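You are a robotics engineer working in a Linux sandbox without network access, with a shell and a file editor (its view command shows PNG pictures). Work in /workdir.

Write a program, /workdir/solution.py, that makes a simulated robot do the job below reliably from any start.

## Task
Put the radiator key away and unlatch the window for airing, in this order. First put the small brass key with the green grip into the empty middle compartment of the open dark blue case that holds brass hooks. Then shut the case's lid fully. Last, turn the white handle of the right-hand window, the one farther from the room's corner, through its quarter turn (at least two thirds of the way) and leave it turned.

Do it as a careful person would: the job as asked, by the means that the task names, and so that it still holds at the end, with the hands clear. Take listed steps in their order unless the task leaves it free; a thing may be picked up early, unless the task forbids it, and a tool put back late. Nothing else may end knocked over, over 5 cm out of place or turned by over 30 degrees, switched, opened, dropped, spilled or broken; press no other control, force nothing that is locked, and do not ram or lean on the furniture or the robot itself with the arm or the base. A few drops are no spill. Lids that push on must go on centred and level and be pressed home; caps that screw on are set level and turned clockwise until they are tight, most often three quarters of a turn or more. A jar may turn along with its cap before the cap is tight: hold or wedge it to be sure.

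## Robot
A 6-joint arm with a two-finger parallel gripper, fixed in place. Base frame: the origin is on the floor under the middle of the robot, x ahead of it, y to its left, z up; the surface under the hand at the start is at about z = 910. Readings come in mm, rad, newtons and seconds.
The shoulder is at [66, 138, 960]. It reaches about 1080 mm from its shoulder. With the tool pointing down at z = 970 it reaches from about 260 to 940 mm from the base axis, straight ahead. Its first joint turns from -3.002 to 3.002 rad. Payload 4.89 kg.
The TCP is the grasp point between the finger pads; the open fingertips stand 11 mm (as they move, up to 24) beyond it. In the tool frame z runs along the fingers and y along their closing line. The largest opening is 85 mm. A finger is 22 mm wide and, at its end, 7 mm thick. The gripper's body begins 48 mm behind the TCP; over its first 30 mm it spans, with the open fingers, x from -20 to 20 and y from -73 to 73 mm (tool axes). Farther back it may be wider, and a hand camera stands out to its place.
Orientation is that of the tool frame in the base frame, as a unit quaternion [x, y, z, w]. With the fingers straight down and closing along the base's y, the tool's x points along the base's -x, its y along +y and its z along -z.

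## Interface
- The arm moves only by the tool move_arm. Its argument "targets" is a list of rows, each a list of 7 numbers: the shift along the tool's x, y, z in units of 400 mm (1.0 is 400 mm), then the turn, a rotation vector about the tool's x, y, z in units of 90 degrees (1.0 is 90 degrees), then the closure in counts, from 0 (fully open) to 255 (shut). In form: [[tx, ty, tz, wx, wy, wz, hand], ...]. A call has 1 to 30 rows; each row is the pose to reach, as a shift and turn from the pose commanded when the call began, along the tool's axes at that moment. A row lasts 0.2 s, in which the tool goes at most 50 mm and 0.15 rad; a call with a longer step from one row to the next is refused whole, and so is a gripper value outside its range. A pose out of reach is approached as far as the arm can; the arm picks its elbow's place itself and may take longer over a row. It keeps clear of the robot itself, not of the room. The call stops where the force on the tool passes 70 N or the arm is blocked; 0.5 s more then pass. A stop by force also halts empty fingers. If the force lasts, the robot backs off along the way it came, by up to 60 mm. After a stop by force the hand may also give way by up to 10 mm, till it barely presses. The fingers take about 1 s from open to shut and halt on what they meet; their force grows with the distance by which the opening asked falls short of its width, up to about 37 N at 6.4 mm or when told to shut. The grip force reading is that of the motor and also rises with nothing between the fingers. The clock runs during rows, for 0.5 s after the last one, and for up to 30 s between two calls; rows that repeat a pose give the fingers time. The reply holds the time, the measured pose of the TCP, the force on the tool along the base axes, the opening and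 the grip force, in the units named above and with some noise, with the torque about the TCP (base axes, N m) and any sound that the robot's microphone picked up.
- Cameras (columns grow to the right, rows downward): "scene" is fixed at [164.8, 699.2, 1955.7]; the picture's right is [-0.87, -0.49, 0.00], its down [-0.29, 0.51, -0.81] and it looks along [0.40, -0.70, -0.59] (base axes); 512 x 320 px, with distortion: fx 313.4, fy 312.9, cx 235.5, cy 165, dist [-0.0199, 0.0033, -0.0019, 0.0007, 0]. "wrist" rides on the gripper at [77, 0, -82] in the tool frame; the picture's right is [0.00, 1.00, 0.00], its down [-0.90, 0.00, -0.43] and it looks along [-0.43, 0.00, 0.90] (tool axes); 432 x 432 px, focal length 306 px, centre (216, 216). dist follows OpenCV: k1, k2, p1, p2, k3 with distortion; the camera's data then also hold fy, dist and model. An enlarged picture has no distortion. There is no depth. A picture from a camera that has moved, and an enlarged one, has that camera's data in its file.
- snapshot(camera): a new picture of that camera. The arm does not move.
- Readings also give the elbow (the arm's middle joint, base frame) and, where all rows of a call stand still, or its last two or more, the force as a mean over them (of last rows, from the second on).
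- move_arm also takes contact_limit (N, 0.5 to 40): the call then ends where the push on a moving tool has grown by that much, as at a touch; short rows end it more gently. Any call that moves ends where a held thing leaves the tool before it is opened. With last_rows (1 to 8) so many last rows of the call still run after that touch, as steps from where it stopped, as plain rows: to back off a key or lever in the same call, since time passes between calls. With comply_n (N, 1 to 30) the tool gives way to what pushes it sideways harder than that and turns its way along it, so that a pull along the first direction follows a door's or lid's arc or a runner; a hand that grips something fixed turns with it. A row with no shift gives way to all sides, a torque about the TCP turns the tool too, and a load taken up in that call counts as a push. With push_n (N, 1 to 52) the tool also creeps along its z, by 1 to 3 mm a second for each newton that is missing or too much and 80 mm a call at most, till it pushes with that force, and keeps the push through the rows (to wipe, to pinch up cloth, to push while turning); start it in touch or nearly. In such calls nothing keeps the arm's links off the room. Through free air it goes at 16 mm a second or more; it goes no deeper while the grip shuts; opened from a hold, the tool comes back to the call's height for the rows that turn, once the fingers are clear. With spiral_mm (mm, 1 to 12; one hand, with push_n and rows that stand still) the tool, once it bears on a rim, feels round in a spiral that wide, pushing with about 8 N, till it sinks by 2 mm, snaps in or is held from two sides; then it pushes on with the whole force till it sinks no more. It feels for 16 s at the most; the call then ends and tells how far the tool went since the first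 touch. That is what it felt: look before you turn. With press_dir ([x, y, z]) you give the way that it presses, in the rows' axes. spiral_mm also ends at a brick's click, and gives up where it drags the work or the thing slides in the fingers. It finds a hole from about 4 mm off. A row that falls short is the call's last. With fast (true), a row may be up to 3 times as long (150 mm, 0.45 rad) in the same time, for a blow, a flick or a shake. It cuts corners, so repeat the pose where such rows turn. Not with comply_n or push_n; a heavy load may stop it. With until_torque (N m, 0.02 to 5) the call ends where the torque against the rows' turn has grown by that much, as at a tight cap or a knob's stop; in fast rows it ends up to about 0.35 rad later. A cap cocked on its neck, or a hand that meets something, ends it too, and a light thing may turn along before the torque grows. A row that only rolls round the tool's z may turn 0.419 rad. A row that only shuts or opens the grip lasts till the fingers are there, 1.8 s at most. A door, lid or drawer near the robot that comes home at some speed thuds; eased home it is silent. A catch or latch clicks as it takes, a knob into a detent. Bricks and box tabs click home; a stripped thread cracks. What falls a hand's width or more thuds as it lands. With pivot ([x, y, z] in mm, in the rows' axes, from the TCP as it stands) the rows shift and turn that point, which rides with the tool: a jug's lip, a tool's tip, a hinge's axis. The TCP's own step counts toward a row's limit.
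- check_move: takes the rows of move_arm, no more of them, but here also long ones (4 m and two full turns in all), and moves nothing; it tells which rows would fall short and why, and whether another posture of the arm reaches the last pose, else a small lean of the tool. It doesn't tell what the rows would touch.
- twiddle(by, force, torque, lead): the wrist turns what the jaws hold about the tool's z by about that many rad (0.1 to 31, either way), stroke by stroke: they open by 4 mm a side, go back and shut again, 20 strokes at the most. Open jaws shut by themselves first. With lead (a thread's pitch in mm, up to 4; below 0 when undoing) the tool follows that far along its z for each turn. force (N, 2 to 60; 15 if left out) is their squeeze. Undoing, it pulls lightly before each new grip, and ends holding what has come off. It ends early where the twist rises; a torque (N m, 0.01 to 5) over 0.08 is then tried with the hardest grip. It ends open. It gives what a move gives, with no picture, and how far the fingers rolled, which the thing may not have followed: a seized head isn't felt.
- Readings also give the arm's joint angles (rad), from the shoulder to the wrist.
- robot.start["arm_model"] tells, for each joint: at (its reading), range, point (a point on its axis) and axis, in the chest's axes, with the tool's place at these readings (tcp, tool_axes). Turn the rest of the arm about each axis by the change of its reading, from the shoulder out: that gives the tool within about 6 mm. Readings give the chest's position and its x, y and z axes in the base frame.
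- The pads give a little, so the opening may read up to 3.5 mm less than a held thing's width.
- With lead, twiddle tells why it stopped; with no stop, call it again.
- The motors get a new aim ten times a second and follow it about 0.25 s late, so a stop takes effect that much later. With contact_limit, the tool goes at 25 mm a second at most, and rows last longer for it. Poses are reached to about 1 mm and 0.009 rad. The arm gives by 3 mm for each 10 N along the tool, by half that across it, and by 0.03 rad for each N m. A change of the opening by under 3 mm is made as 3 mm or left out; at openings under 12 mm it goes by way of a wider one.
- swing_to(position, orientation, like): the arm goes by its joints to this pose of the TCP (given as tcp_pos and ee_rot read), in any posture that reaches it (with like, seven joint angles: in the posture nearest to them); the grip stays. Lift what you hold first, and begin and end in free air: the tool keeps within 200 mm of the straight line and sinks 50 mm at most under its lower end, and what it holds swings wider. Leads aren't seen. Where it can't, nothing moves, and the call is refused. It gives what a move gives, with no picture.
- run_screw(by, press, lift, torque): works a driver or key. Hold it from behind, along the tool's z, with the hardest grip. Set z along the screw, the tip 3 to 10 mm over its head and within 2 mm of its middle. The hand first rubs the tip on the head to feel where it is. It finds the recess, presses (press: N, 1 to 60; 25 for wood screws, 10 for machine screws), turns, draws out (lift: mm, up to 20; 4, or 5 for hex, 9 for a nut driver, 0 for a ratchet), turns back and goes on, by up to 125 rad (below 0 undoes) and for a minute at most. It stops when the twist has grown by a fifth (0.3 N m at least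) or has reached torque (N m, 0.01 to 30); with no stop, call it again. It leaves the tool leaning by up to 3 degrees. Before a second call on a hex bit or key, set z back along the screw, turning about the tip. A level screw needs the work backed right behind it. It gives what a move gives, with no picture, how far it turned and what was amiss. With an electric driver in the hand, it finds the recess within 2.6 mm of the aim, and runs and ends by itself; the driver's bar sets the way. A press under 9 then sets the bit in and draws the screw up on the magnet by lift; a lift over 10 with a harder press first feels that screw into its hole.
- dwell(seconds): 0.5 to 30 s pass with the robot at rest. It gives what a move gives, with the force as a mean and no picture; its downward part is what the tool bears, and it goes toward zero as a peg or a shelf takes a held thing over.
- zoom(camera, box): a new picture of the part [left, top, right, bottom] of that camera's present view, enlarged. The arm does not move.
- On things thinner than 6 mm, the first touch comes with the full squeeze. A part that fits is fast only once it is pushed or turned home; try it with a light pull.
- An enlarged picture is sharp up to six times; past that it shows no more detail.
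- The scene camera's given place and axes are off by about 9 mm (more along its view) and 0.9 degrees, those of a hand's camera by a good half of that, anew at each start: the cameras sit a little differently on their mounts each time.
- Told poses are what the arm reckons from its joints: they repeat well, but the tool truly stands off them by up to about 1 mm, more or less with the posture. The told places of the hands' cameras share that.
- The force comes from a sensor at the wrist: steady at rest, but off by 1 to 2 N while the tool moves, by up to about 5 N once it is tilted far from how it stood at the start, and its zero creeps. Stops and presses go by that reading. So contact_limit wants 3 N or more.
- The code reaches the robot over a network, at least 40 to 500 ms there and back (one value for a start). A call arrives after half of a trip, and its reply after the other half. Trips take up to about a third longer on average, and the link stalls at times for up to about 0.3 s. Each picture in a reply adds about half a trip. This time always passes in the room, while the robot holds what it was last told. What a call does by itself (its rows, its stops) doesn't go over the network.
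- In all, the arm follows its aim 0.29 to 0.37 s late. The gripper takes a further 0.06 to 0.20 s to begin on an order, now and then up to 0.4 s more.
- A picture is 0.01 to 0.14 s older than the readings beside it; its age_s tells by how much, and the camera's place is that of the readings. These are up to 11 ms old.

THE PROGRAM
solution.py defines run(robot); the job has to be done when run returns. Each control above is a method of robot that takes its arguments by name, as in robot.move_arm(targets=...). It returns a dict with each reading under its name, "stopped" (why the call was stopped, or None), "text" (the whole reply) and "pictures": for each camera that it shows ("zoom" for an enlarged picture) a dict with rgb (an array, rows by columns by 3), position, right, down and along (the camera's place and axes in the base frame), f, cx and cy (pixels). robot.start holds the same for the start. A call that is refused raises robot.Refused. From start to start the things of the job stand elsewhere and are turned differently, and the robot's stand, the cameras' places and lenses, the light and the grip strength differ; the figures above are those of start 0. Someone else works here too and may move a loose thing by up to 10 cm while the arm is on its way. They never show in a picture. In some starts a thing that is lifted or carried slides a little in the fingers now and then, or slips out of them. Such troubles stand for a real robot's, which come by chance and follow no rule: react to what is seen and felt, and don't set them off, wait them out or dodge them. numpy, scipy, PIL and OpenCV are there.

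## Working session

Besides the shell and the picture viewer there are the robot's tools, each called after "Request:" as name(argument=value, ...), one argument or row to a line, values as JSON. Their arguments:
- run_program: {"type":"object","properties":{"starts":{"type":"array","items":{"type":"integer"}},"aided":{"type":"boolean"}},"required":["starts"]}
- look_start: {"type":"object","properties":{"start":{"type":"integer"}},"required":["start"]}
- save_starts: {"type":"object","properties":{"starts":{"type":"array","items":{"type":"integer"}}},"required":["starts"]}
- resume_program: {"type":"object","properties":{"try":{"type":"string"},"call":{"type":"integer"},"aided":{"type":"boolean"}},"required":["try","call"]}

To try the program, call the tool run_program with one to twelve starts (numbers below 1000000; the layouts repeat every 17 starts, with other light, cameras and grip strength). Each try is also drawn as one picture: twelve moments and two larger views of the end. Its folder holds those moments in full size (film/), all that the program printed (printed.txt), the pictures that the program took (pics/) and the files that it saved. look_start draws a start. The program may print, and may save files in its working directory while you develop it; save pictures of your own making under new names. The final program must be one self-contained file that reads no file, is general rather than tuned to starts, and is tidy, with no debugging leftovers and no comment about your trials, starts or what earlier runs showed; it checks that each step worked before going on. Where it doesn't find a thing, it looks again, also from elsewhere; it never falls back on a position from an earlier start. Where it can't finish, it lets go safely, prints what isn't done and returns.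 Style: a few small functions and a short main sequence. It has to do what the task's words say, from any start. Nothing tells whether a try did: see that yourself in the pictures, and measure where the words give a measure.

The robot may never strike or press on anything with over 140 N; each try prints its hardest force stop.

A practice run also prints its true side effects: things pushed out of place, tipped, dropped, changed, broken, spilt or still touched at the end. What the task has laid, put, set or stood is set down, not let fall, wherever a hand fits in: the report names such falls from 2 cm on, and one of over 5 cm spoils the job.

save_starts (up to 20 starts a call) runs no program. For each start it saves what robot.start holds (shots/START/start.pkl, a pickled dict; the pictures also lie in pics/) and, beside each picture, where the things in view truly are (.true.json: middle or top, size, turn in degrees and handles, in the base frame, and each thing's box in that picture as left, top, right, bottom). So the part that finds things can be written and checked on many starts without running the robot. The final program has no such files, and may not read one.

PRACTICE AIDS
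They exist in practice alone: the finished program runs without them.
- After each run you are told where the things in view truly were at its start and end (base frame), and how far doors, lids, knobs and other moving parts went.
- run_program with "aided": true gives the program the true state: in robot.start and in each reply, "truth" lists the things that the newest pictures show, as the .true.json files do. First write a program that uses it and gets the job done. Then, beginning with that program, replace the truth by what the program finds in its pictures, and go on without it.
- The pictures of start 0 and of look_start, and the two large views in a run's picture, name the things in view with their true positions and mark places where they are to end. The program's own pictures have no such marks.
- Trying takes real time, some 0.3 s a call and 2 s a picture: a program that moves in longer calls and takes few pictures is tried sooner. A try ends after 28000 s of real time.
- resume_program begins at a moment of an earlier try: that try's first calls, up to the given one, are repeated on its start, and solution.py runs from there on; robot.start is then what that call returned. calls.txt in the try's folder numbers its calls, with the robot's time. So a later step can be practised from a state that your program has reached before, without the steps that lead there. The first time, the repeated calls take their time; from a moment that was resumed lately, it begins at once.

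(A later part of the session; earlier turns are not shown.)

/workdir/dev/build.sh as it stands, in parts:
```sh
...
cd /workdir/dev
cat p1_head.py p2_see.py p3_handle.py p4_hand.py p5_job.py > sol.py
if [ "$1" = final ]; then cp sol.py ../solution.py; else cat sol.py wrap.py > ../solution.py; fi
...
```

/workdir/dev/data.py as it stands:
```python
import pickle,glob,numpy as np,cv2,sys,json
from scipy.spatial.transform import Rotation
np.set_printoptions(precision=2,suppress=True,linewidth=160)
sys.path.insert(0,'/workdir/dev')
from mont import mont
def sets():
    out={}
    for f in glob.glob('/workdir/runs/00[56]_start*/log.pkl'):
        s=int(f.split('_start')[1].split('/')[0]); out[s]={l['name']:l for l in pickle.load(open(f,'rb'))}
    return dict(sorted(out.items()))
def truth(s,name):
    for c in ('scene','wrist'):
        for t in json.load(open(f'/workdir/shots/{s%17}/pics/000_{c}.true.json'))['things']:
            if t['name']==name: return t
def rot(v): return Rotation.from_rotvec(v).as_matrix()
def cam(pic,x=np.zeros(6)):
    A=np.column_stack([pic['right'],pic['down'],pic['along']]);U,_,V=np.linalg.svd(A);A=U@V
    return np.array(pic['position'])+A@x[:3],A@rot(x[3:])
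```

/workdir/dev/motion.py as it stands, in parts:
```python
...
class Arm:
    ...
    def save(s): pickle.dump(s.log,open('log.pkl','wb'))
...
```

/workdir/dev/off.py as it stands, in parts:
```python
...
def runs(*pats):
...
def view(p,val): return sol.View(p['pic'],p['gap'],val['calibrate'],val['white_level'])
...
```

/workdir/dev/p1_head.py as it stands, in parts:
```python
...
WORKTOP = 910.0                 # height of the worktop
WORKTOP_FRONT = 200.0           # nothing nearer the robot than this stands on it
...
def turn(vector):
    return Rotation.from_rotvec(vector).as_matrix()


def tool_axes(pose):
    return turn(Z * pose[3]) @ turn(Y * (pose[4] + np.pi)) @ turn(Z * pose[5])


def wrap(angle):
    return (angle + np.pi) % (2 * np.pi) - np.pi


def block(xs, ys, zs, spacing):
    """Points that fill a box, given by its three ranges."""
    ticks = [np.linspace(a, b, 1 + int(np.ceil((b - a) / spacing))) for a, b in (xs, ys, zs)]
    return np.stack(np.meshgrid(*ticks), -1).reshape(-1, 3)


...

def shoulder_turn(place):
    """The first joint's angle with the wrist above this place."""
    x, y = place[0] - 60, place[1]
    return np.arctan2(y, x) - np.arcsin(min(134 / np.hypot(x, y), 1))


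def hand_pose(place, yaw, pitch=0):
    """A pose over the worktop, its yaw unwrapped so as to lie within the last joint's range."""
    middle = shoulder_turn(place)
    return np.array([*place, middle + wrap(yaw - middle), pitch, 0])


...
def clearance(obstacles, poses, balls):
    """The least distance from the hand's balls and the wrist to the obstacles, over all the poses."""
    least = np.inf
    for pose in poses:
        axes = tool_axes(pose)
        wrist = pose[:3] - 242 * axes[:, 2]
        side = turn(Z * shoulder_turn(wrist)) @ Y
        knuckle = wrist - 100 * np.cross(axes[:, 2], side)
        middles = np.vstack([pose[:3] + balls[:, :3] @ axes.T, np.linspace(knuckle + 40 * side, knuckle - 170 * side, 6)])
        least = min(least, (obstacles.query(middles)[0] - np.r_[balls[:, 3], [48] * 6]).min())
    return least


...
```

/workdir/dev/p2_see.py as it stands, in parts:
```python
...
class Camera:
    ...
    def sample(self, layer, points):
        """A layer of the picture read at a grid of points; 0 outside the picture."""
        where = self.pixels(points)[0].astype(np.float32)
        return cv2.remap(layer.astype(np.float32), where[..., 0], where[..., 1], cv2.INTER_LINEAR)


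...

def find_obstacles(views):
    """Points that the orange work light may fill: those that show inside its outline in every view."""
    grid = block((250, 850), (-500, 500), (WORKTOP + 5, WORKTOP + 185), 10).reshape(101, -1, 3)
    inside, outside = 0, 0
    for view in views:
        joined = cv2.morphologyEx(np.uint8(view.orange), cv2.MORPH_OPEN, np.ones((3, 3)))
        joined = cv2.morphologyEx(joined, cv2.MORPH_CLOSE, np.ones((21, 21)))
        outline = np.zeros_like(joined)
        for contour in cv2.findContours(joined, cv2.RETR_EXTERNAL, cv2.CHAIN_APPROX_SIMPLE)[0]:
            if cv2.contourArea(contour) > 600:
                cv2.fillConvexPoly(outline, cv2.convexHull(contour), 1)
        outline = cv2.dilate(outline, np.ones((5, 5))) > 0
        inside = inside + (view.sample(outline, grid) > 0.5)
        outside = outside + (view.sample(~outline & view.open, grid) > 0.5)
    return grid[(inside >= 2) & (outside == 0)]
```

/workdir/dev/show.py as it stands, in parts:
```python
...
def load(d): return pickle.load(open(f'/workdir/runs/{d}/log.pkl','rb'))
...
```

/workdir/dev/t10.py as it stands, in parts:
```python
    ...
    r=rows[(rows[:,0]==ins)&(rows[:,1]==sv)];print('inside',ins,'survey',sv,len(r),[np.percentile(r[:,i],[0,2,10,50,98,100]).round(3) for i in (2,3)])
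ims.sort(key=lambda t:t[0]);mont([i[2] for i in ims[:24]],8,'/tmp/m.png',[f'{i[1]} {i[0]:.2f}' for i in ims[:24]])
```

```bash
cd /workdir/dev; python3 show.py ../runs/015_start2005 2>&1 | cut -c1-260; python3 brief.py 015
```

```text
1 survey/grip 1.2 [376.6, 197.4, 1229.5] g 85.0  key:[606, 251, 915],97,t0 case:[368, 61, 928],-136,t0 lid:100.0 handle:0.0
2 survey 3.2 [454.5, 179.5, 1378.8] g 85.0  
3 PIC 
4 survey 6.0 [455.2, -139.7, 1377.5] g 85.0  
5 PIC 
6 survey 8.6 [541.9, -15.0, 1322.7] g 85.0  
7 PIC 
8 survey 12.2 [542.2, 55.1, 1322.8] g 85.0  
9 PIC 
      = white_level [192.04 206.   205.92]
      = calibrate [ 1.05  1.05  1.84 -3.2   8.02]
      = case_match 0.79
      = fit_case (369.20 61.39 -2.38 1.74)
      = find_obstacles <2341>
      = find_key ([608.32 240.76 915.  ] 1.67)
10 watch_case 18.8 [362.5, 67.8, 1199.5] g 85.0  
11 PIC 
      = case_match 0.86
      = fit_case (368.10 61.38 -2.38 1.75)
      = plan_grasp ((0.00 32.00 0.00) 46.00)
13 pick_key/approach_key 24.6 [608.5, 240.0, 1154.2] g 46.4  
14 PIC 
      = find_key ([606.22 240.02 915.  ] 1.66)
15 pick_key/approach_key 27.4 [606.4, 239.7, 1040.2] g 46.4  
16 PIC 
      = find_key ([606.73 240.04 915.  ] 1.68)
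17 pick_key/approach_key 29.6 [606.0, 240.6, 975.4] g 46.4  
18 PIC 
      = find_key ([606.64 239.99 915.  ] 1.68)
19 pick_key/touch 33.9 [607.1, 240.0, 931.3] g 46.4 stopped in row 18: the force on the tool changed by as much as was ask 
20 pick_key 35.1 [605.8, 239.5, 934.3] g 46.4  
21 pick_key/grip 36.7 [605.8, 239.5, 934.3] g 32.0  key:[605, 251, 915],97,t0 case:[368, 61, 928],-136,t0 lid:100.0 handle:0.0
      = plan_release [358.11  57.34 938.33   0.76   0.     0.  ]
23 carry_key 44.5 [538.2, 189.9, 1026.7] g 0.0 injected slip key:[530, 139, 915],68,t0 case:[368, 61, 928],-136,t0 lid:100.0 handle:0.0
24 back_off 46.9 [539.0, 189.8, 1155.5] g 0.0  
25 survey/grip 49.3 [539.0, 189.8, 1155.5] g 85.0  
26 survey 53.1 [454.5, 180.4, 1378.4] g 85.0  
27 PIC 
28 survey 56.1 [453.0, -140.2, 1378.3] g 85.0  
29 PIC 
30 survey 58.7 [542.6, -15.2, 1321.9] g 85.0  
31 PIC 
32 survey 62.3 [541.4, 55.1, 1322.6] g 85.0  
33 PIC 
      = case_match 0.79
      = fit_case (369.40 61.06 -2.39 1.74)
      = find_obstacles <2357>
      = find_key ([526.15 129.36 915.  ] 1.17)
34 watch_case 68.4 [363.5, 68.0, 1199.5] g 85.0  
35 PIC 
      = case_match 0.87
      = fit_case (368.37 61.14 -2.38 1.74)
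      = plan_grasp ((-1.57 40.00 -0.35) 54.00)
37 pick_key/approach_key 74.0 [454.4, 172.3, 1154.6] g 54.2  
38 PIC 
      = find_key ([524.71 129.41 915.  ] 1.15)
39 pick_key/approach_key 76.9 [491.9, 156.6, 1039.2] g 54.2  
40 PIC 
      = find_key ([525.19 129.4  915.  ] 1.17)
41 pick_key/approach_key 79.1 [514.2, 146.2, 975.9] g 54.2  
42 PIC 
      = find_key ([524.94 129.5  915.  ] 1.15)
43 pick_key/touch 83.5 [528.3, 141.3, 932.5] g 54.2 stopped in row 17: the force on the tool changed by as much as was ask 
44 pick_key 84.7 [526.5, 141.3, 936.1] g 54.2  
45 pick_key/grip 86.3 [526.5, 141.4, 936.0] g 40.2  key:[530, 140, 915],66,t0 case:[368, 61, 928],-136,t0 lid:100.0 handle:0.0
      = plan_release [361.82  70.93 939.81   0.76  -0.35   0.  ]
47 carry_key 91.8 [350.8, 60.2, 981.5] g 40.2  key:[354, 63, 960],134,t0 case:[368, 61, 928],-136,t0 lid:100.0 handle:0.0
48 PIC 
      = case_match 0.93
49 carry_key/set_down/touch 96.0 [362.3, 70.6, 940.0] g 40.2 stopped in row 17: the force on the tool changed by as much as was ask key:[365, 73, 919],134,t0 case:[368, 61, 928],-136,t0 lid:100.0 handle:0.0
50 carry_key/set_down/grip 97.4 [362.2, 70.5, 940.0] g 47.2  
51 carry_key/set_down 99.4 [350.2, 59.7, 985.0] g 47.2  
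52 carry_key/set_down/rise 101.2 [326.1, 38.8, 1072.0] g 47.2 stopped in row 6: the arm was blocked (upper arm on something outside) 
53 back_off 102.1 [324.4, 39.6, 1076.2] g 47.2 stopped in row 2: the arm was blocked (upper arm on something outside) 
54 survey/grip 102.9 [325.3, 39.5, 1075.6] g 66.7 stopped in row 1: the arm was blocked (upper arm on something outside) 
55 survey 103.8 [326.8, 39.5, 1077.6] g 85.0 stopped in row 2: the arm was blocked; the commanded pose is now the m 
56 back_off 104.8 [324.8, 39.9, 1083.1] g 85.0 stopped in row 3: the arm was blocked (upper arm on something outside) 
57 survey/grip 106.1 [324.8, 39.9, 1083.2] g 85.0  
58 survey 107.0 [326.0, 39.8, 1084.8] g 85.0 stopped in row 2: the arm was blocked; the commanded pose is now the m 
59 back_off 108.1 [323.9, 39.2, 1093.5] g 85.0 stopped in row 3: the arm was blocked (upper arm on something outside) 
60 survey/grip 109.2 [324.0, 39.4, 1093.7] g 85.0  
61 survey 110.2 [325.3, 39.2, 1094.7] g 85.0 stopped in row 2: the arm was blocked; the commanded pose is now the m 
62 back_off 111.4 [319.9, 38.1, 1109.8] g 85.0 stopped in row 3: the arm was blocked (upper arm on something outside) 
63 survey/grip 112.6 [319.8, 38.1, 1109.9] g 85.0  
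64 survey 113.5 [323.1, 38.2, 1113.3] g 85.0 stopped in row 2: the arm was blocked (upper arm on something outside) 
65 back_off 114.4 [319.7, 38.6, 1110.8] g 85.0 stopped in row 2: the arm was blocked (upper arm on something outside) 
015_start2000 cal[ 2.36  1.89 -4.71 -3.47  4.86] gr((0.00 32.00 0.00) 46.00) gr((0.00 32.00 0.00) 46.00) gr((-1.57 40.00 0.00) 54.00) ang90.00 mh [0.87 0.94 0.95] 
    keys [(1, (621, 101, 18)), (17, (678, 120, 24)), (31, (463, -49, 23))] cases [(1, (376, -142, -180))] end (array([ 1., -8., -9.]), 90, 176) (31, 'carry_key', 'injected slip')
015_start2001 cal[  4.34  -1.22 -10.26  -1.67  10.71] gr((0.00 32.00 0.00) 46.00) gr((-1.57 40.00 0.00) 54.00) ang90.00 mh [0.87 0.91 0.9 ] 
    keys [(1, (360, 19, -4)), (23, (351, -41, -6))] cases [(1, (378, -204, -7))] end (array([-0., -6., -9.]), 91, 176) (23, 'carry_key', 'injected slip')
015_start2002 cal[-4.12  0.13  0.75 -3.13 -8.06] gr((3.14 32.00 0.00) 46.00) gr((3.14 32.00 0.00) 46.00) ang90.00 mh [0.87 0.93 0.93] 
    keys [(1, (533, 296, 159)), (19, (508, 212, 129))] cases [(1, (417, -33, 148))] end (array([ 14., -28.,  -9.]), 0, 0) (45, 'carry_key', 'injected slip')
015_start2003 cal[-2.05 -2.48 -3.91 -6.15  3.4 ] gr((0.00 32.00 0.00) 46.00) gr((0.00 32.00 -0.17) 46.00) ang90.00 mh [0.89 0.9  0.95] 
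    keys [(1, (425, 130, 40))] cases [(1, (445, -93, -67))] end (array([-2., -4., -9.]), 358, 0) (23, 'carry_key', 'injected slip')
015_start2004 cal[-3.41 -1.75 -6.24 -5.72  7.13] gr((3.14 32.00 0.00) 46.00) gr((3.14 32.00 0.00) 46.00) ang90.00 mh [0.88 0.93 0.95] 
    keys [(1, (417, 17, 107)), (23, (405, -50, 101))] cases [(1, (406, -301, 92))] end (array([ 1., -3., -9.]), 1, 0) (23, 'carry_key', 'injected slip')
015_start2005 cal[ 1.05  1.05  1.84 -3.2   8.02] gr((0.00 32.00 0.00) 46.00) gr((-1.57 40.00 -0.35) 54.00) mh [0] 
    keys [(1, (606, 251, 97)), (23, (530, 139, 68))] cases [(1, (368, 61, -136))] end (array([ -6., -11.,  -9.]), 270, 0) (23, 'carry_key', 'injected slip') (52, 'rise', 'stopped in row 6: the arm was blocked (upper arm on something outside); the commanded pose') (53, 'back_off', 'stopped in row 2: the arm was blocked (upper arm on something outside); the commanded pose') (54, 'grip', 'stopped in row 1: the arm was blocked (upper arm on something outside); the commanded pose') (55, 'survey', 'stopped in row 2: the arm was blocked; the commanded pose is now the measured one') (56, 'back_off', 'stopped in row 3: the arm was blocked (upper arm on something outside); the commanded pose') (58, 'survey', 'stopped in row 2: the arm was blocked; the commanded pose is now the measured one') (59, 'back_off', 'stopped in row 3: the arm was blocked (upper arm on something outside); the commanded pose') (61, 'survey', 'stopped in row 2: the arm was blocked; the commanded pose is now the measured one') (62, 'back_off', 'stopped in row 3: the arm was blocked (upper arm on something outside); the commanded pose') (64, 'survey', 'stopped in row 2: the arm was blocked (upper arm on something outside); the commanded pose') (65, 'back_off', 'stopped in row 2: the arm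 was blocked (upper arm on something outside); the commanded pose')
015_start2006 cal[4.35 0.69 0.72 9.84 4.65] gr((-1.57 40.00 0.00) 54.00) gr((0.00 32.00 -0.52) 40.00) ang90.00 mh [0.89 0.87 0.94] 
    keys [(1, (355, 67, -5))] cases [(1, (434, -80, 5))] end (array([ 7., -3., -9.]), 0, 176) (23, 'carry_key', 'injected slip')
015_start2007 cal[ 3.21  1.8  -0.12 17.69  0.29] gr((3.14 32.00 0.00) 46.00) gr((3.14 32.00 0.00) 46.00) ang90.00 mh [0.87 0.94 0.94] 
    keys [(1, (611, 128, 138)), (23, (605, 123, 133))] cases [(1, (449, 109, 113))] end (array([ 2., -4., -9.]), 0, 0) (23, 'carry_key', 'injected slip')
```

View /workdir/runs/015_start2005/film.png

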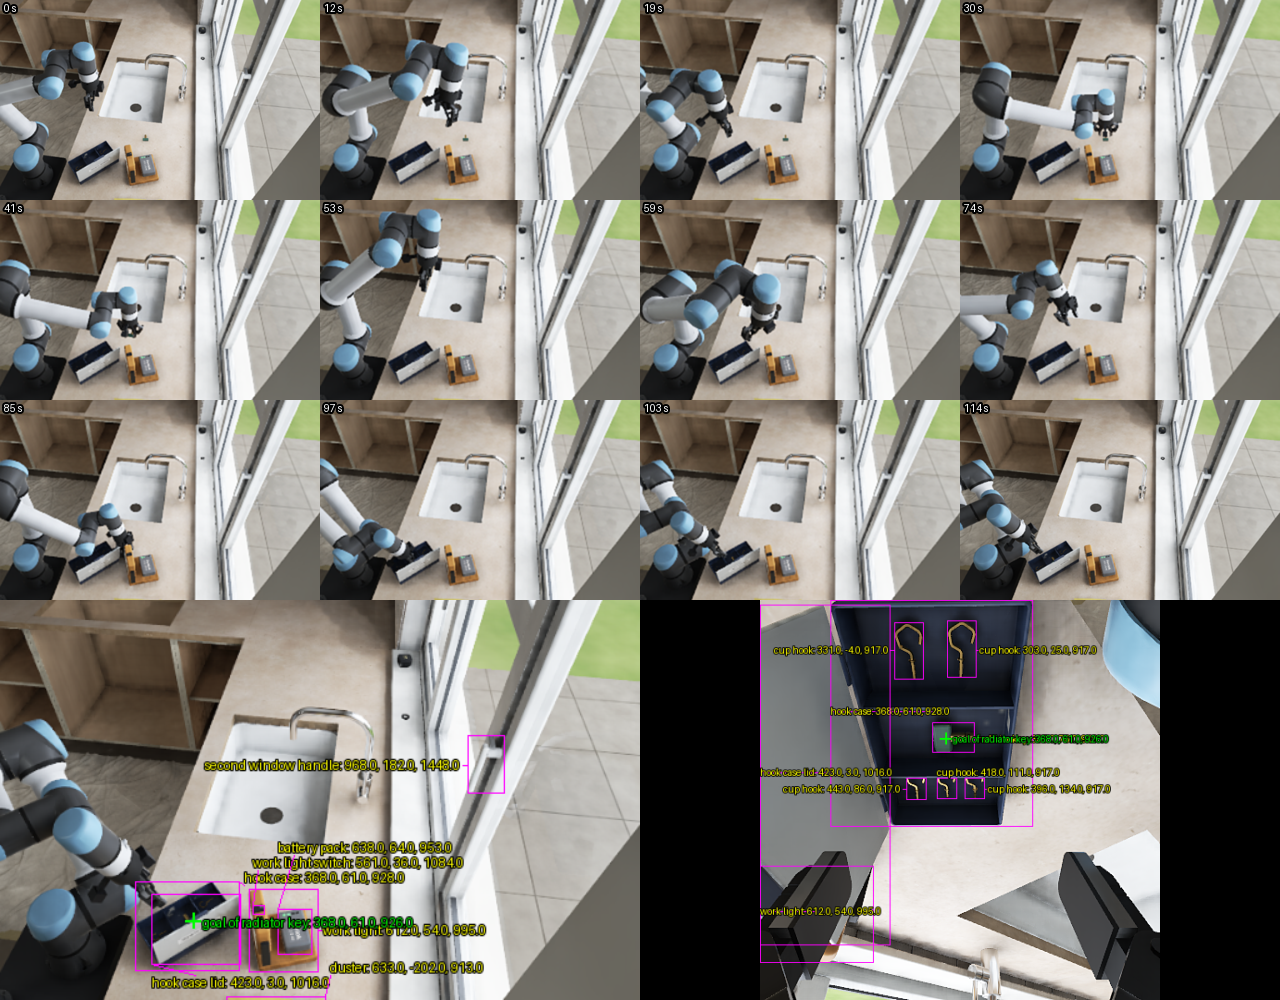

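```bash
cd /workdir/dev; cat off.py | head -60; python3 - <<'E'
import pickle, numpy as np, sys
sys.path.insert(0,'.')
import off
from sol import *
import __main__
log=off.load('../runs/015_start2005') if hasattr(off,'load') else None
E
```

```text
from show import *
import sol,time
def runs(*pats):
    fs=[f for p in pats for f in sorted(glob.glob(f'/workdir/runs/{p}*/log.pkl'),key=lambda f:int(f.split('_start')[1].split('/')[0]))]
    for f in fs:
        L=pickle.load(open(f,'rb'));n=0;pics=[];T={};val={}
        for e in L:
            if e['call']=='val': val.setdefault(e['where'],e['val']);continue
            n+=1
            T={**T,**{t['name']:t for t in e['r'].get('truth') or []}}
            if 'pic' in e: pics.append(dict(n=n,where=e['where'],pic=e['pic'],gap=e['gap'],T=T))
        yield f.split('/')[3],pics,val
def view(p,val): return sol.View(p['pic'],p['gap'],val['calibrate'],val['white_level'])
def tcase(T):
    c=T['hook case'];return sol.Case(c['centre'][0],c['centre'][1],np.radians(c['yaw']),np.radians(float(T['hook case lid']['now'])))
def quality(views,case):
    ev=[sol.case_evidence(v) for v in views];o=[sol.case_outline(v,case) for v in views]
    return sum((a*b).sum() for a,b in zip(ev,o))/sum((np.abs(a)*b).sum() for a,b in zip(ev,o)), sum((v.blue*b).sum() for v,b in zip(views,o))/sum(v.blue.sum() for v in views)
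```

```bash
cd /workdir/dev; cat show.py; ls ../runs/015_start2005 ../runs/015_start2005/film; sed -n 45,70p ../runs/015_start2005/calls.txt | cut -c1-300
```

```text
from data import *
def load(d): return pickle.load(open(f'/workdir/runs/{d}/log.pkl','rb'))
def fmt(v):
    if v is None: return 'None'
    if isinstance(v,tuple): return '('+' '.join(fmt(x) for x in v)+')'
    if isinstance(v,np.ndarray): return str(v.round(2)) if v.size<8 else f'<{len(v)}>'
    return f'{v:.2f}'
def tru(r,names=('radiator key','hook case','hook case lid','second window handle')):
    o=[]
    for t in r.get('truth') or []:
        if t['name'] in names: o.append(f"{t['name'].split()[-1]}:{t['now']}" if 'now' in t else f"{t['name'].split()[-1]}:{[int(c) for c in t['centre']]},{t['yaw']:.0f},t{t['tilt']}")
    return ' '.join(o)
if __name__=='__main__':
    L=load(sys.argv[1]);a=int(sys.argv[2]) if len(sys.argv)>2 else 0;b=int(sys.argv[3]) if len(sys.argv)>3 else 999;n=0;last='';pv=None
    for e in L:
        if e['call']=='val':
            if a<=n<=b and not(e['where']=='match_handle' and pv=='match_handle'): print('      =',e['where'],fmt(e['val']))
            pv=e['where'];continue
        pv=None;n+=1;r=e['r']
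        if not a<=n<=b: continue
        t=tru(r);t,last=(t if t!=last else ''),t
        if e['call']=='check_move':
            if 'would fall short' in r: print(n,'check',r['text'][:150])
        elif e['call']=='move_arm':
            h=[l for l in r['text'].split('\n') if l.startswith('heard')]
            print(n,e['where'].split('/',1)[-1],r['time'],r['tcp_pos'],'g',r['finger_gap'],(r['stopped'] or '')[:70],*h,*( [r['force']] if np.abs(r['force']).max()>4 else []),t)
        else: print(n,'PIC',t)
../runs/015_start2005:
calls.txt
film
film.png
log.pkl
pics
printed.txt
solution.py

../runs/015_start2005/film:
00_0s.png
01_12s.png
02_19s.png
03_30s.png
04_41s.png
05_53s.png
06_59s.png
07_74s.png
08_85s.png
09_97s.png
10_103s.png
11_114s.png
45 83.5 s move_arm
46 84.7 s move_arm
47 86.3 s move_arm
48 87.9 s check_move
49 91.8 s move_arm
50 91.9 s snapshot
51 96.0 s move_arm
52 97.4 s move_arm
53 99.4 s move_arm
54 101.2 s move_arm
55 102.1 s move_arm
56 102.9 s move_arm
57 103.8 s move_arm
58 104.8 s move_arm
59 106.1 s move_arm
60 107.0 s move_arm
61 108.1 s move_arm
62 109.2 s move_arm
63 110.2 s move_arm
64 111.4 s move_arm
65 112.6 s move_arm
66 113.5 s move_arm
67 114.4 s move_arm
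```

```bash
cd /workdir/dev; python3 - <<'E'
from show import *
L=load('015_start2005');n=0
for e in L:
    if e['call']=='val':continue
    n+=1;r=e['r']
    if e['call']=='move_arm' and 44<n<58: print(n,r['tcp_pos'],r['elbow'],r['joint angles'],r['force'],r['stopped'])
print(r.keys()); print(r['text'])
# the extent of the elbow over all runs
import glob,pickle
rows=[]
for f in glob.glob('../runs/0[01]*/log.pkl'):
    try: L=pickle.load(open(f,'rb'))
    except Exception as x: continue
    for e in L:
        if isinstance(e,dict) and e.get('call')=='move_arm' and 'elbow' in e['r']:
            rows.append((*e['r']['elbow'],*e['r']['tcp_pos'],f.split('/')[2],e['where'],bool(e['r']['stopped'])))
rows.sort()
for r in rows[:40]: print(r)
s=pickle.load(open('../shots/35/start.pkl','rb'));print(s['arm_model'])
E
```

```text
45 [526.5, 141.4, 936.0] [71.0, 8.1, 1385.1] [0.103, 0.026, 0.0, 2.238, 2.562, 1.744, 0.503] [-2.3, 0.5, 1.4] None
47 [350.8, 60.2, 981.5] [-182.0, 176.1, 1262.0] [-0.604, -0.78, 0.0, 2.506, 1.801, 1.23, -1.356] [-1.2, -0.2, 0.4] None
49 [362.3, 70.6, 940.0] [-166.0, 138.9, 1291.9] [-0.527, -0.674, 0.0, 2.595, 2.025, 1.237, -1.274] [-1.6, -0.5, 1.7] stopped in row 17: the force on the tool changed by as much as was asked; the commanded pose now lies on the row's line, as far along as the tool got
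50 [362.2, 70.5, 940.0] [-166.0, 138.9, 1291.9] [-0.527, -0.674, 0.0, 2.595, 2.025, 1.237, -1.274] [-1.6, -0.5, 0.9] None
51 [350.2, 59.7, 985.0] [-180.9, 178.9, 1260.9] [-0.616, -0.785, 0.0, 2.498, 1.778, 1.223, -1.367] [-1.1, 0.0, 0.8] None
52 [326.1, 38.8, 1072.0] [-167.1, 239.9, 1228.0] [-0.791, -0.888, 0.0, 2.281, 1.412, 1.22, -1.553] [-1.1, -0.2, 1.5] stopped in row 6: the arm was blocked (upper arm on something outside); the commanded pose is now the measured one
53 [324.4, 39.6, 1076.2] [-166.0, 241.0, 1227.1] [-0.798, -0.89, 0.0, 2.272, 1.398, 1.218, -1.564] [-1.1, 0.0, 0.8] stopped in row 2: the arm was blocked (upper arm on something outside); the commanded pose is now the measured one
54 [325.3, 39.5, 1075.6] [-167.0, 240.9, 1227.2] [-0.794, -0.89, 0.0, 2.274, 1.401, 1.218, -1.562] [-0.7, -0.3, 1.0] stopped in row 1: the arm was blocked (upper arm on something outside); the commanded pose is now the measured one
55 [326.8, 39.5, 1077.6] [-168.0, 237.9, 1228.2] [-0.785, -0.887, 0.0, 2.269, 1.405, 1.218, -1.55] [-1.3, -0.1, 1.1] stopped in row 2: the arm was blocked; the commanded pose is now the measured one
56 [324.8, 39.9, 1083.1] [-166.0, 239.0, 1229.0] [-0.792, -0.885, 0.0, 2.253, 1.384, 1.22, -1.557] [-1.2, 0.1, 0.9] stopped in row 3: the arm was blocked (upper arm on something outside); the commanded pose is now the measured one
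57 [324.8, 39.9, 1083.2] [-166.0, 239.0, 1229.0] [-0.792, -0.885, 0.0, 2.251, 1.384, 1.22, -1.559] [-1.2, 0.0, 0.8] None
dict_keys(['stopped', 'text', 'time', 'tcp_pos', 'ee_rot', 'force', 'torque', 'finger_gap', 'finger_force', 'joint angles', 'elbow', "joints allow a turn about the tool's z of", 'the upper arm leant on something, up to 66 N', 'chest position', 'chest axes', 'hardest press of base, trunk or arm so far', 'stops so far', 'stopped in row 2', 'truth'])
time: 114.4
tcp_pos: [319.7, 38.6, 1110.8]
ee_rot: [-0.358, 0.919, 0.055, 0.157]
force: [-0.8, 0.1, 0.9]
torque: [-0.03, -0.11, 0.01]
finger_gap: 85.0
finger_force: 0.0
joint angles: [-0.792, -0.878, 0.0, 2.176, 1.323, 1.237, -1.532]
elbow: [-164.0, 237.8, 1232.0]
joints allow a turn about the tool's z of: [4.538, -1.396]
the upper arm leant on something, up to 66 N
chest position: [-1.4, 0.2, 960.0]
chest axes: [[1.0, 0.0, 0.0015], [0.0, 1.0, -0.0004], [-0.0015, 0.0004, 1.0]]
hardest press of base, trunk or arm so far: 75 N
stops so far: 11
stopped in row 2: the arm was blocked (upper arm on something outside); the commanded pose is now the measured one
(-182.0, 176.1, 1262.0, 350.8, 60.2, 981.5, '015_start2005', 'stow_key/carry_key', False)
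(-180.9, 178.9, 1260.9, 350.2, 59.7, 985.0, '015_start2005', 'stow_key/carry_key/set_down', False)
(-168.0, 237.9, 1228.2, 326.8, 39.5, 1077.6, '015_start2005', 'stow_key/survey', True)
(-167.1, 239.9, 1228.0, 326.1, 38.8, 1072.0, '015_start2005', 'stow_key/carry_key/set_down/rise', True)
(-167.0, 230.1, 1236.0, 323.1, 38.2, 1113.3, '015_start2005', 'stow_key/survey', True)
(-167.0, 240.9, 1227.2, 325.3, 39.5, 1075.6, '015_start2005', 'stow_key/survey/grip', True)
(-166.9, 236.2, 1232.0, 325.3, 39.2, 1094.7, '015_start2005', 'stow_key/survey', True)
(-166.9, 237.0, 1229.7, 326.0, 39.8, 1084.8, '015_start2005', 'stow_key/survey', True)
(-166.0, 138.9, 1291.9, 362.2, 70.5, 940.0, '015_start2005', 'stow_key/carry_key/set_down/grip', False)
(-166.0, 138.9, 1291.9, 362.3, 70.6, 940.0, '015_start2005', 'stow_key/carry_key/set_down/touch', True)
(-166.0, 237.9, 1230.0, 323.9, 39.2, 1093.5, '015_start2005', 'back_off', True)
(-166.0, 237.9, 1230.0, 324.0, 39.4, 1093.7, '015_start2005', 'stow_key/survey/grip', False)
(-166.0, 239.0, 1229.0, 324.8, 39.9, 1083.1, '015_start2005', 'back_off', True)
(-166.0, 239.0, 1229.0, 324.8, 39.9, 1083.2, '015_start2005', 'stow_key/survey/grip', False)
(-166.0, 241.0, 1227.1, 324.4, 39.6, 1076.2, '015_start2005', 'back_off', True)
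(-164.0, 237.8, 1232.0, 319.7, 38.6, 1110.8, '015_start2005', 'back_off', True)
(-163.1, 238.0, 1232.1, 319.8, 38.1, 1109.9, '015_start2005', 'stow_key/survey/grip', False)
(-163.1, 238.0, 1232.1, 319.9, 38.1, 1109.8, '015_start2005', 'back_off', True)
(-162.0, 68.2, 1316.0, 338.3, 63.2, 1155.0, '010_start1', 'shut_lid', False)
(-161.9, 39.9, 1321.0, 337.7, 93.5, 1154.7, '011_start16', 'shut_lid/rise', False)
(-161.8, 70.0, 1316.1, 338.6, 62.1, 1155.2, '012_start1004', 'shut_lid', False)
(-161.0, 39.9, 1320.8, 337.8, 93.6, 1154.7, '011_start16', 'shut_lid/grip', False)
(-160.2, 65.0, 1318.0, 341.7, 63.7, 1155.0, '015_start2007', 'shut_lid', False)
(-159.9, 39.0, 1321.0, 338.0, 94.1, 1154.6, '013_start16', 'shut_lid/grip', False)
(-159.9, 39.0, 1321.0, 338.0, 94.1, 1154.6, '013_start16', 'shut_lid/rise', False)
(-159.8, 43.2, 1321.0, 339.3, 91.2, 1154.9, '012_start1002', 'shut_lid/grip', False)
(-159.8, 43.2, 1321.0, 339.4, 91.2, 1155.0, '012_start1002', 'shut_lid/rise', False)
(-158.9, 67.2, 1317.9, 340.8, 62.6, 1155.7, '014_start2007', 'shut_lid', False)
(-158.0, 41.0, 1323.1, 339.0, 90.3, 999.6, '011_start16', 'shut_lid', False)
(-158.0, 41.9, 1323.0, 340.4, 89.5, 1000.1, '012_start1002', 'shut_lid', False)
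(-157.9, 40.1, 1322.9, 339.4, 92.7, 1000.2, '013_start16', 'shut_lid', False)
(-157.1, 41.0, 1323.0, 338.1, 93.3, 988.4, '011_start16', 'shut_lid', False)
(-157.0, -33.9, 1324.1, 301.3, 180.8, 1039.7, '011_start9', 'stow_key/pick_key/approach_key', False)
(-156.9, -32.9, 1324.1, 301.5, 181.7, 1040.4, '013_start9', 'stow_key/pick_key/approach_key', False)
(-156.0, -31.9, 1323.9, 300.0, 181.1, 1154.7, '011_start9', 'stow_key/set_key_down/rise', False)
(-156.0, 41.1, 1324.1, 338.2, 93.8, 988.5, '013_start16', 'shut_lid', False)
(-155.0, -32.9, 1325.1, 299.4, 180.2, 1154.7, '013_start9', 'stow_key/pick_key/approach_key', False)
(-154.9, -32.3, 1325.0, 300.4, 179.7, 1153.9, '011_start9', 'stow_key/pick_key/approach_key', False)
(-153.8, 42.1, 1324.9, 339.5, 91.6, 988.5, '012_start1002', 'shut_lid', False)
(-152.9, 99.9, 1314.1, 348.1, 20.1, 1040.4, '015_start2001', 'stow_key/pick_key/approach_key', False)
{'at': [0.10804, -0.0377, 0.0, 1.38544, 1.34827, 1.57097, 0.10716], 'range': [[-2.96706, 2.96706], [-1.65806, 1.95477], [0.0, 0.0], [0.03491, 2.86234], [-1.15192, 4.76475], [-2.96706, 2.96706], [-3.05433, 3.05433]], 'point': [[60.0, 0.0, 0.0], [45.1, 137.2, 0.0], [45.1, 137.2, 0.0], [43.3, 5.2, 424.7], [423.4, 46.5, 511.4], [409.7, 172.7, 511.4], [509.2, 183.5, 411.5]], 'axis': [[0.0, 0.0, 1.0], [-0.1079, 0.9942, 0.0], [0.0, 0.0, 0.0], [-0.1079, 0.9942, 0.0], [0.1079, -0.9942, 0.0], [-0.9942, -0.1079, -0.0006], [0.0006, -0.0001, -1.0]], 'slides': [False, False, False, False, False, False, False], 'tcp': [509.2, 183.5, 269.4], 'tool_axes': [[-1.0, -0.0009, -0.0006], [-0.0009, 1.0, -0.0001], [0.0006, -0.0001, -1.0]]}
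```

View /workdir/runs/015_start2005/film/10_103s.png

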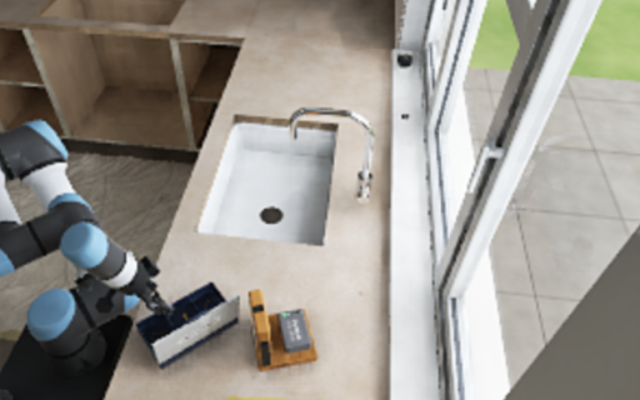

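```bash
cd /workdir/dev; python3 - <<'E'
from show import *
import glob,pickle,collections
R=collections.defaultdict(list)
for f in sorted(glob.glob('../runs/0[01]*/log.pkl')):
    s=int(f.split('_start')[1].split('/')[0])
    try: L=pickle.load(open(f,'rb'))
    except Exception as x: continue
    q=[];hx=None;press=None;case=None;key=None
    for e in L:
        if isinstance(e,dict) and e.get('call')=='move_arm' and 'joint angles' in e['r']:
            q.append((e['r']['joint angles'][0],e['where']))
            press=e['r'].get('hardest press of base, trunk or arm so far',press)
            for t in e['r'].get('truth') or []:
                if t['name']=='second window handle' and hx is None: hx=t['centre']
                if t['name']=='hook case' and case is None: case=t['centre'][:2]
                if t['name']=='radiator key' and key is None: key=t['centre'][:2]
    if q: R[s%17].append((f.split('/')[2],hx,case,key,min(q),press))
for k in sorted(R):
    print(k,R[k][0][1:4])
    for r in R[k]: print('     ',r[0],r[4],r[5])
E
```

```text
0 ([1018.0, 32.0, 1448.0], [434.0, -80.0], [355.0, 67.0])
      009_start0 (-0.661, 'shut_lid') None
      012_start1003 (-0.665, 'shut_lid/grip') None
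      013_start0 (-0.667, 'shut_lid/grip') None
      014_start2006 (-0.62, 'stow_key/survey') None
      015_start2006 (-1.229, 'stow_key/pick_key/approach_key') None
1 ([1018.0, 32.0, 1448.0], [449.0, 109.0], [611.0, 128.0])
      010_start1 (-0.616, 'stow_key/survey') None
      012_start1004 (-0.618, 'stow_key/survey') None
      014_start2007 (-0.62, 'stow_key/survey') None
      015_start2007 (-0.614, 'stow_key/survey') None
2 ([1018.0, 132.0, 1448.0], [380.0, -26.0], [480.0, 95.0])
      010_start2 (-0.792, 'shut_lid') None
      012_start1005 (-0.791, 'shut_lid') None
3 ([1018.0, 132.0, 1448.0], [378.0, -49.0], [535.0, 217.0])
      010_start3 (-0.84, 'shut_lid') None
      012_start1006 (-0.836, 'shut_lid') None
      013_start3 (-0.838, 'shut_lid') None
4 ([1018.0, 132.0, 1448.0], [364.0, 223.0], [545.0, 173.0])
      010_start4 (-0.618, 'stow_key/survey') None
      012_start1007 (-0.618, 'stow_key/survey') None
5 ([1018.0, 32.0, 1448.0], [397.0, 13.0], [570.0, 105.0])
      010_start5 (-0.618, 'stow_key/survey') None
      012_start1008 (-0.614, 'stow_key/survey') None
6 ([1018.0, 32.0, 1448.0], [435.0, -67.0], [522.0, 96.0])
      010_start6 (-0.616, 'stow_key/survey') None
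      012_start1009 (-0.621, 'stow_key/survey') None
      013_start6 (-0.62, 'stow_key/survey') None
7 ([1018.0, 32.0, 1448.0], [375.0, -136.0], [496.0, 9.0])
      010_start7 (-0.866, 'shut_lid') None
      012_start1010 (-0.862, 'shut_lid') None
      013_start1010 (-0.867, 'shut_lid') None
8 ([1018.0, 82.0, 1448.0], [427.0, -70.0], [452.0, 136.0])
      010_start8 (-0.618, 'stow_key/survey') None
      012_start1011 (-0.618, 'stow_key/survey') None
      013_start8 (-0.618, 'stow_key/survey') None
9 ([1018.0, 132.0, 1448.0], [382.0, 42.0], [312.0, 182.0])
      011_start9 (-0.618, 'stow_key/survey') None
      013_start9 (-0.618, 'stow_key/survey') None
10 ([1018.0, 32.0, 1448.0], [340.0, -216.0], [388.0, -63.0])
      011_start10 (-1.176, 'shut_lid') None
      013_start10 (-1.182, 'shut_lid/grip') None
11 ([1018.0, 32.0, 1448.0], [376.0, -142.0], [621.0, 101.0])
      011_start11 (-1.025, 'shut_lid') None
      014_start2000 (-0.812, 'stow_key/watch_case') None
      015_start2000 (-1.03, 'shut_lid') None
12 ([1018.0, 32.0, 1448.0], [378.0, -204.0], [360.0, 19.0])
      011_start12 (-1.014, 'shut_lid/grip') None
      014_start2001 (-1.018, 'shut_lid/grip') None
      015_start2001 (-1.014, 'shut_lid') None
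13 ([1018.0, 182.0, 1448.0], [417.0, -33.0], [533.0, 296.0])
      011_start13 (-0.86, 'shut_lid') None
      014_start2002 (-0.62, 'stow_key/survey') None
      015_start2002 (-0.866, 'shut_lid') None
14 ([1018.0, 132.0, 1448.0], [445.0, -93.0], [425.0, 130.0])
      011_start14 (-0.689, 'shut_lid') None
      012_start1000 (-0.689, 'shut_lid') None
      014_start2003 (-0.62, 'stow_key/survey') None
      015_start2003 (-0.689, 'shut_lid') None
15 ([1018.0, 32.0, 1448.0], [406.0, -301.0], [417.0, 17.0])
      011_start15 (-1.295, 'shut_lid') None
      012_start1001 (-1.293, 'shut_lid') None
      014_start2004 (-1.002, 'stow_key/watch_case') None
      015_start2004 (-1.29, 'shut_lid') None
16 ([968.0, 182.0, 1448.0], [368.0, 61.0], [606.0, 251.0])
      011_start16 (-0.618, 'stow_key/survey') None
      012_start1002 (-0.62, 'stow_key/survey') None
      013_start16 (-0.62, 'stow_key/survey') None
      014_start2005 (-0.62, 'stow_key/survey') None
      015_start2005 (-0.798, 'back_off') 75 N
```

```bash
cd /workdir/dev; cat > t11.py <<'E'
from off import *
import cv2
rows=[]
for name,pics,val in runs('015_start2005','015_start2006','015_start2007'):
    rows.append(np.hstack([p['pic']['rgb'][::2,::2] for p in pics[:4]]+[cv2.resize(np.uint8(np.clip(200*np.vstack([view(p,val).sample(view(p,val).grey,sol.block((150,450),(-400,400),(910,910),2).reshape(401,151,3)).T for p in pics[:4]]),0,255))[...,None].repeat(3,2),(216,216))]))
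Image.fromarray(np.vstack(rows)).save('/tmp/m.png')
E
rm -f /tmp/m.png; python3 t11.py
```

```text
Traceback (most recent call last):
  File "/workdir/dev/t11.py", line 6, in <module>
    Image.fromarray(np.vstack(rows)).save('/tmp/m.png')
    ^^^^^
NameError: name 'Image' is not defined
```

```bash
cd /workdir/dev; sed -i 's/^import cv2/import cv2\nfrom PIL import Image/' t11.py; python3 t11.py && ls -la /tmp/m.png
```

```text
-rw-r--r-- 1 agent agent 1020213 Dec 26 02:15 /tmp/m.png
```

View /tmp/m.png

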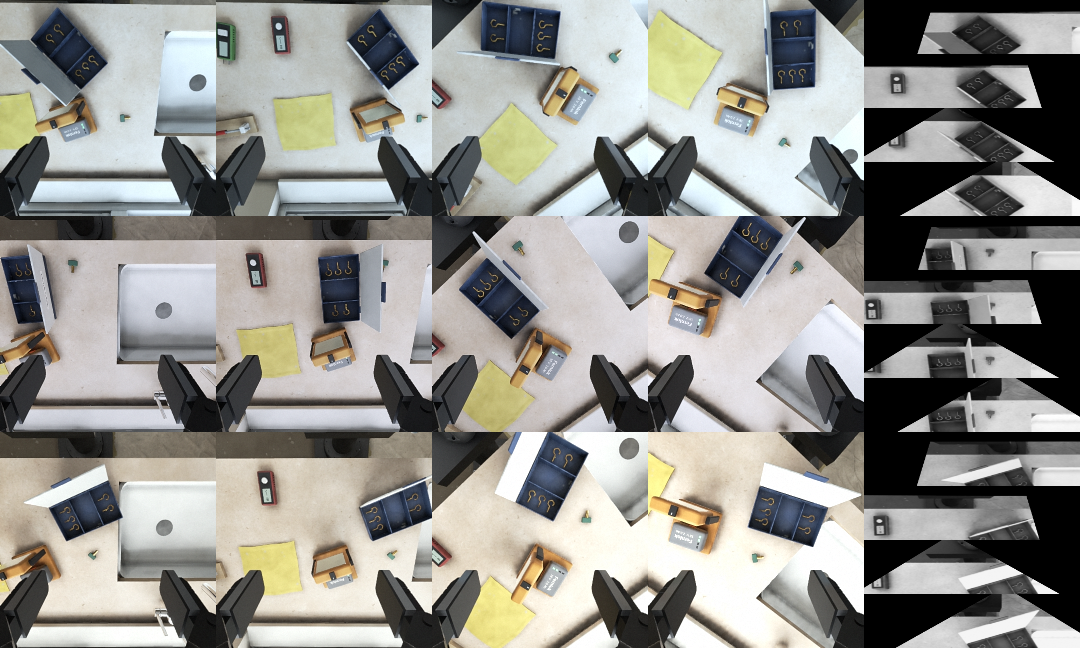

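```bash
cd /workdir/dev; python3 show.py 015_start2006 18 58 2>&1 | cut -c1-240; cat ../runs/015_start2006/printed.txt; cat > t12.py <<'E'
from off import *
def front(views):
    grid = sol.block((150, 350), (-250, 250), (sol.WORKTOP, sol.WORKTOP), 2).reshape(251, 101, 3)
    seen, bright = (np.sum([v.sample(l, grid) > 0.5 for v,l in zip(views,ls)], axis=(0,1)) for ls in ([v.open for v in views],[v.grey>0.6 for v in views]))
    return grid[0, np.argmax(bright > 0.5*seen + 10), 0]
for name,pics,val in runs('010','011','012','013','014','015'):
    print(name,int(name.split('start')[1])%17,front([view(p,val) for p in pics[:4]]),end=' | ')
E
python3 t12.py
```

```text
18 PIC key:[355, 67, 915],-5,t0 case:[434, -80, 928],5,t0 lid:100.0 handle:0.0
      = find_key ([344.18  67.5  915.  ] 6.21)
19 pick_key/touch 39.5 [356.3, 66.6, 930.1] g 54.4 stopped in row 17: the force on the tool changed by as much as was ask 
20 pick_key 40.9 [354.7, 67.1, 933.2] g 54.4  
21 pick_key/grip 42.9 [354.8, 67.1, 933.2] g 40.0  
      = plan_release [434.9  -86.88 937.39   0.09   0.     0.  ]
23 carry_key 53.5 [414.8, -46.6, 1155.0] g 0.0 injected slip key:[445, -41, 919],55,t176 case:[434, -80, 928],5,t0 lid:100.0 handle:0.0
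24 back_off 54.9 [414.8, -46.6, 1155.0] g 0.0  
25 survey/grip 57.5 [414.8, -46.6, 1155.0] g 85.2  
26 survey 60.4 [454.5, 181.1, 1377.6] g 85.2  
27 PIC 
28 survey 63.8 [456.6, -140.3, 1379.8] g 85.2  
29 PIC 
30 survey 66.9 [540.8, -14.4, 1323.0] g 85.2  
31 PIC 
32 survey 70.9 [542.0, 55.0, 1322.5] g 85.2  
33 PIC 
      = case_match 0.76
      = fit_case (434.88 -77.82 0.09 1.73)
      = find_obstacles <2566>
      = find_key ([439.31 -50.07 919.  ] 0.96)
34 watch_case 78.5 [436.0, -88.2, 1200.4] g 85.2  
35 PIC 
      = case_match 0.86
      = fit_case (435.01 -78.31 0.09 1.72)
      = plan_grasp ((0.00 32.00 -0.52) 40.00)
37 pick_key/approach_key 84.8 [363.6, -157.0, 1155.6] g 39.6  
38 PIC 
      = find_key ([439.7  -49.53 919.  ] 0.99)
39 pick_key/approach_key 88.2 [403.7, -104.5, 1039.3] g 39.6  
40 PIC 
      = find_key ([438.97 -49.94 919.  ] 0.97)
41 pick_key/approach_key 90.8 [424.3, -72.3, 974.8] g 39.6  
42 PIC 
      = find_key ([439.15 -49.86 919.  ] 0.92)
43 pick_key/touch 95.5 [435.3, -54.1, 938.9] g 39.6 stopped in row 17: the force on the tool changed by as much as was ask key:[446, -40, 919],55,t176 case:[435, -80, 928],5,t0 lid:100.1 handle:0.0
44 pick_key 97.0 [434.3, -55.5, 940.5] g 39.6  
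45 pick_key/grip 99.0 [434.4, -55.5, 940.6] g 32.0  key:[446, -40, 919],54,t177 case:[435, -80, 928],5,t0 lid:100.1 handle:0.0
      = plan_release [426.92 -83.06 946.31   0.09  -0.35   0.  ]
47 carry_key 104.2 [412.2, -84.4, 987.9] g 32.0  key:[427, -83, 963],6,t173 case:[435, -80, 928],5,t0 lid:100.1 handle:0.0
48 PIC key:[428, -83, 963],6,t173 case:[435, -80, 928],5,t0 lid:100.1 handle:0.0
      = case_match 0.91
49 carry_key/set_down/touch 109.3 [427.5, -83.0, 945.0] g 32.0 stopped in row 19: the force on the tool changed by as much as was ask key:[443, -82, 921],5,t175 case:[435, -80, 928],5,t0 lid:100.1 handle:0.0
50 carry_key/set_down/grip 110.8 [427.5, -83.1, 945.1] g 38.8  key:[442, -82, 919],5,t176 case:[435, -80, 928],5,t0 lid:100.1 handle:0.0
51 carry_key/set_down 112.9 [410.6, -84.7, 991.4] g 38.8  
52 carry_key/set_down/rise 115.3 [352.0, -90.0, 1154.8] g 38.8  
53 watch_case 117.0 [435.7, -88.3, 1200.0] g 38.8  
54 PIC 
      = case_match 0.86
      = fit_case (435.90 -78.08 0.09 1.72)
      = find_key ([431.74 -82.79 919.  ] 0.08)
55 watch_case 119.5 [436.6, -87.7, 1200.3] g 38.8  
56 PIC 
      = case_match 0.85
      = fit_case (436.35 -78.04 0.09 1.72)
57 grip 122.8 [436.6, -87.7, 1200.3] g 0.0  
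Trouble: injected slip
Done: the key is in the case, the lid is shut and the handle is turned.
010_start1 1 274.0 | 010_start2 2 276.0 | 010_start3 3 274.0 | 010_start4 4 276.0 | 010_start5 5 274.0 | 010_start6 6 274.0 | 010_start7 7 274.0 | 010_start8 8 276.0 | 011_start9 9 276.0 | 011_start10 10 274.0 | 011_start11 11 274.0 | 011_start12 12 274.0 | 011_start13 13 276.0 | 011_start14 14 274.0 | 011_start15 15 276.0 | 011_start16 16 226.0 | 012_start1000 14 274.0 | 012_start1001 15 274.0 | 012_start1002 16 226.0 | 012_start1003 0 274.0 | 012_start1004 1 276.0 | 012_start1005 2 276.0 | 012_start1006 3 276.0 | 012_start1007 4 276.0 | 012_start1008 5 278.0 | 012_start1009 6 272.0 | 012_start1010 7 274.0 | 012_start1011 8 274.0 | 013_start0 0 274.0 | 013_start3 3 276.0 | 013_start6 6 274.0 | 013_start8 8 276.0 | 013_start9 9 276.0 | 013_start10 10 274.0 | 013_start16 16 226.0 | 013_start1010 7 274.0 | 014_start2000 11 276.0 | 014_start2001 12 272.0 | 014_start2002 13 274.0 | 014_start2003 14 274.0 | 014_start2004 15 274.0 | 014_start2005 16 224.0 | 014_start2006 0 276.0 | 014_start2007 1 276.0 | 015_start2000 11 276.0 | 015_start2001 12 272.0 | 015_start2002 13 274.0 | 015_start2003 14 274.0 | 015_start2004 15 274.0 | 015_start2005 16 224.0 | 015_start2006 0 276.0 | 015_start2007 1 276.0 | 
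```

```bash
cd /workdir/dev; python3 - <<'E'
import re
def sub(f,a,b):
    s=open(f).read(); assert s.count(a)==1,(f,a,s.count(a)); open(f,'w').write(s.replace(a,b))
sub('p1_head.py','''def shoulder_turn(place):
    """The first joint's angle with the wrist above this place."""
    x, y = place[0] - 60, place[1]
    return np.arctan2(y, x) - np.arcsin(min(134 / np.hypot(x, y), 1))


def hand_pose(place, yaw, pitch=0):
    """A pose over the worktop, its yaw unwrapped so as to lie within the last joint's range."""
    middle = shoulder_turn(place)
    return np.array([*place, middle + wrap(yaw - middle), pitch, 0])
''','''def wrist_place(pose):
    return pose[:3] - 242 * tool_axes(pose)[:, 2]


def shoulder_turn(pose):
    """The first joint's angle at this pose."""
    x, y, _ = wrist_place(pose) - 60 * X
    return np.arctan2(y, x) - np.arcsin(min(134 / np.hypot(x, y), 1))


def shoulder_reach(pose):
    """How far ahead the shoulder's housing, which hangs lower than the worktop, stands at this pose."""
    angle = shoulder_turn(pose)
    return 60 - 200 * np.sin(angle) + 33 * np.cos(angle)


def hand_pose(place, yaw, pitch=0):
    """A pose over the worktop, its yaw unwrapped so as to lie within the last joint's range."""
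    middle = shoulder_turn(np.array([*place, yaw, pitch, 0]))
    return np.array([*place, middle + wrap(yaw - middle), pitch, 0])
''')
sub('p1_head.py','''        axes = tool_axes(pose)
        wrist = pose[:3] - 242 * axes[:, 2]
        side = turn(Z * shoulder_turn(wrist)) @ Y
        knuckle = wrist - 100 * np.cross(axes[:, 2], side)
        middles = np.vstack([pose[:3] + balls[:, :3] @ axes.T, np.linspace(knuckle + 40 * side, knuckle - 170 * side, 6)])
''','''        axes, side = tool_axes(pose), turn(Z * shoulder_turn(pose)) @ Y
        knuckle = wrist_place(pose) - 100 * np.cross(axes[:, 2], side)
        wrist = np.linspace(knuckle + 40 * side, knuckle - 170 * side, 6)
        middles = np.vstack([pose[:3] + balls[:, :3] @ axes.T, wrist])
''')
sub('p2_see.py','''def find_obstacles(views):''','''def find_front(views):
    """The x of the worktop's front edge: where the dark floor gives way to the pale top."""
    grid = block((150, 350), (-250, 250), (WORKTOP, WORKTOP), 2).reshape(251, 101, 3)
    seen = sum((view.sample(view.open, grid) > 0.5).sum(0) for view in views)
    pale = sum((view.sample(view.grey, grid) > 0.6).sum(0) for view in views)
    return max(grid[0, np.argmax(pale > seen / 2 + 10), 0], WORKTOP_FRONT)


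def find_obstacles(views):''')
E
grep -n "shoulder_turn\|best_reachable\|def reaches" p*.py; grep -n "" p4_hand.py | sed -n 1,12p
```

```text
p1_head.py:73:def shoulder_turn(pose):
p1_head.py:81:    angle = shoulder_turn(pose)
p1_head.py:87:    middle = shoulder_turn(np.array([*place, yaw, pitch, 0]))
p1_head.py:101:        axes, side = tool_axes(pose), turn(Z * shoulder_turn(pose)) @ Y
p4_hand.py:39:    def reaches(self, *path):
p4_hand.py:99:    angle = abs(pose[3] - shoulder_turn(pose))
p4_hand.py:103:def best_reachable(hand, options):
p5_job.py:82:    return best_reachable(hand, options)
p5_job.py:127:    return best_reachable(hand, options)
p5_job.py:206:    path = best_reachable(hand, options)
1:# ---------------------------------------------------------------- moving
2:
3:def between(poses, mm, rad):
4:    """The poses along a path, without its first one, in steps no longer than given."""
5:    steps = []
6:    for start, end in zip(poses, poses[1:]):
7:        change = np.subtract(end, start)
8:        count = max(np.linalg.norm(change[:3]) / mm, np.abs(change[3:]).sum() / rad, 1)
9:        steps += list(np.linspace(start, end, 1 + int(np.ceil(count)))[1:])
10:    return steps
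11:
12:
```

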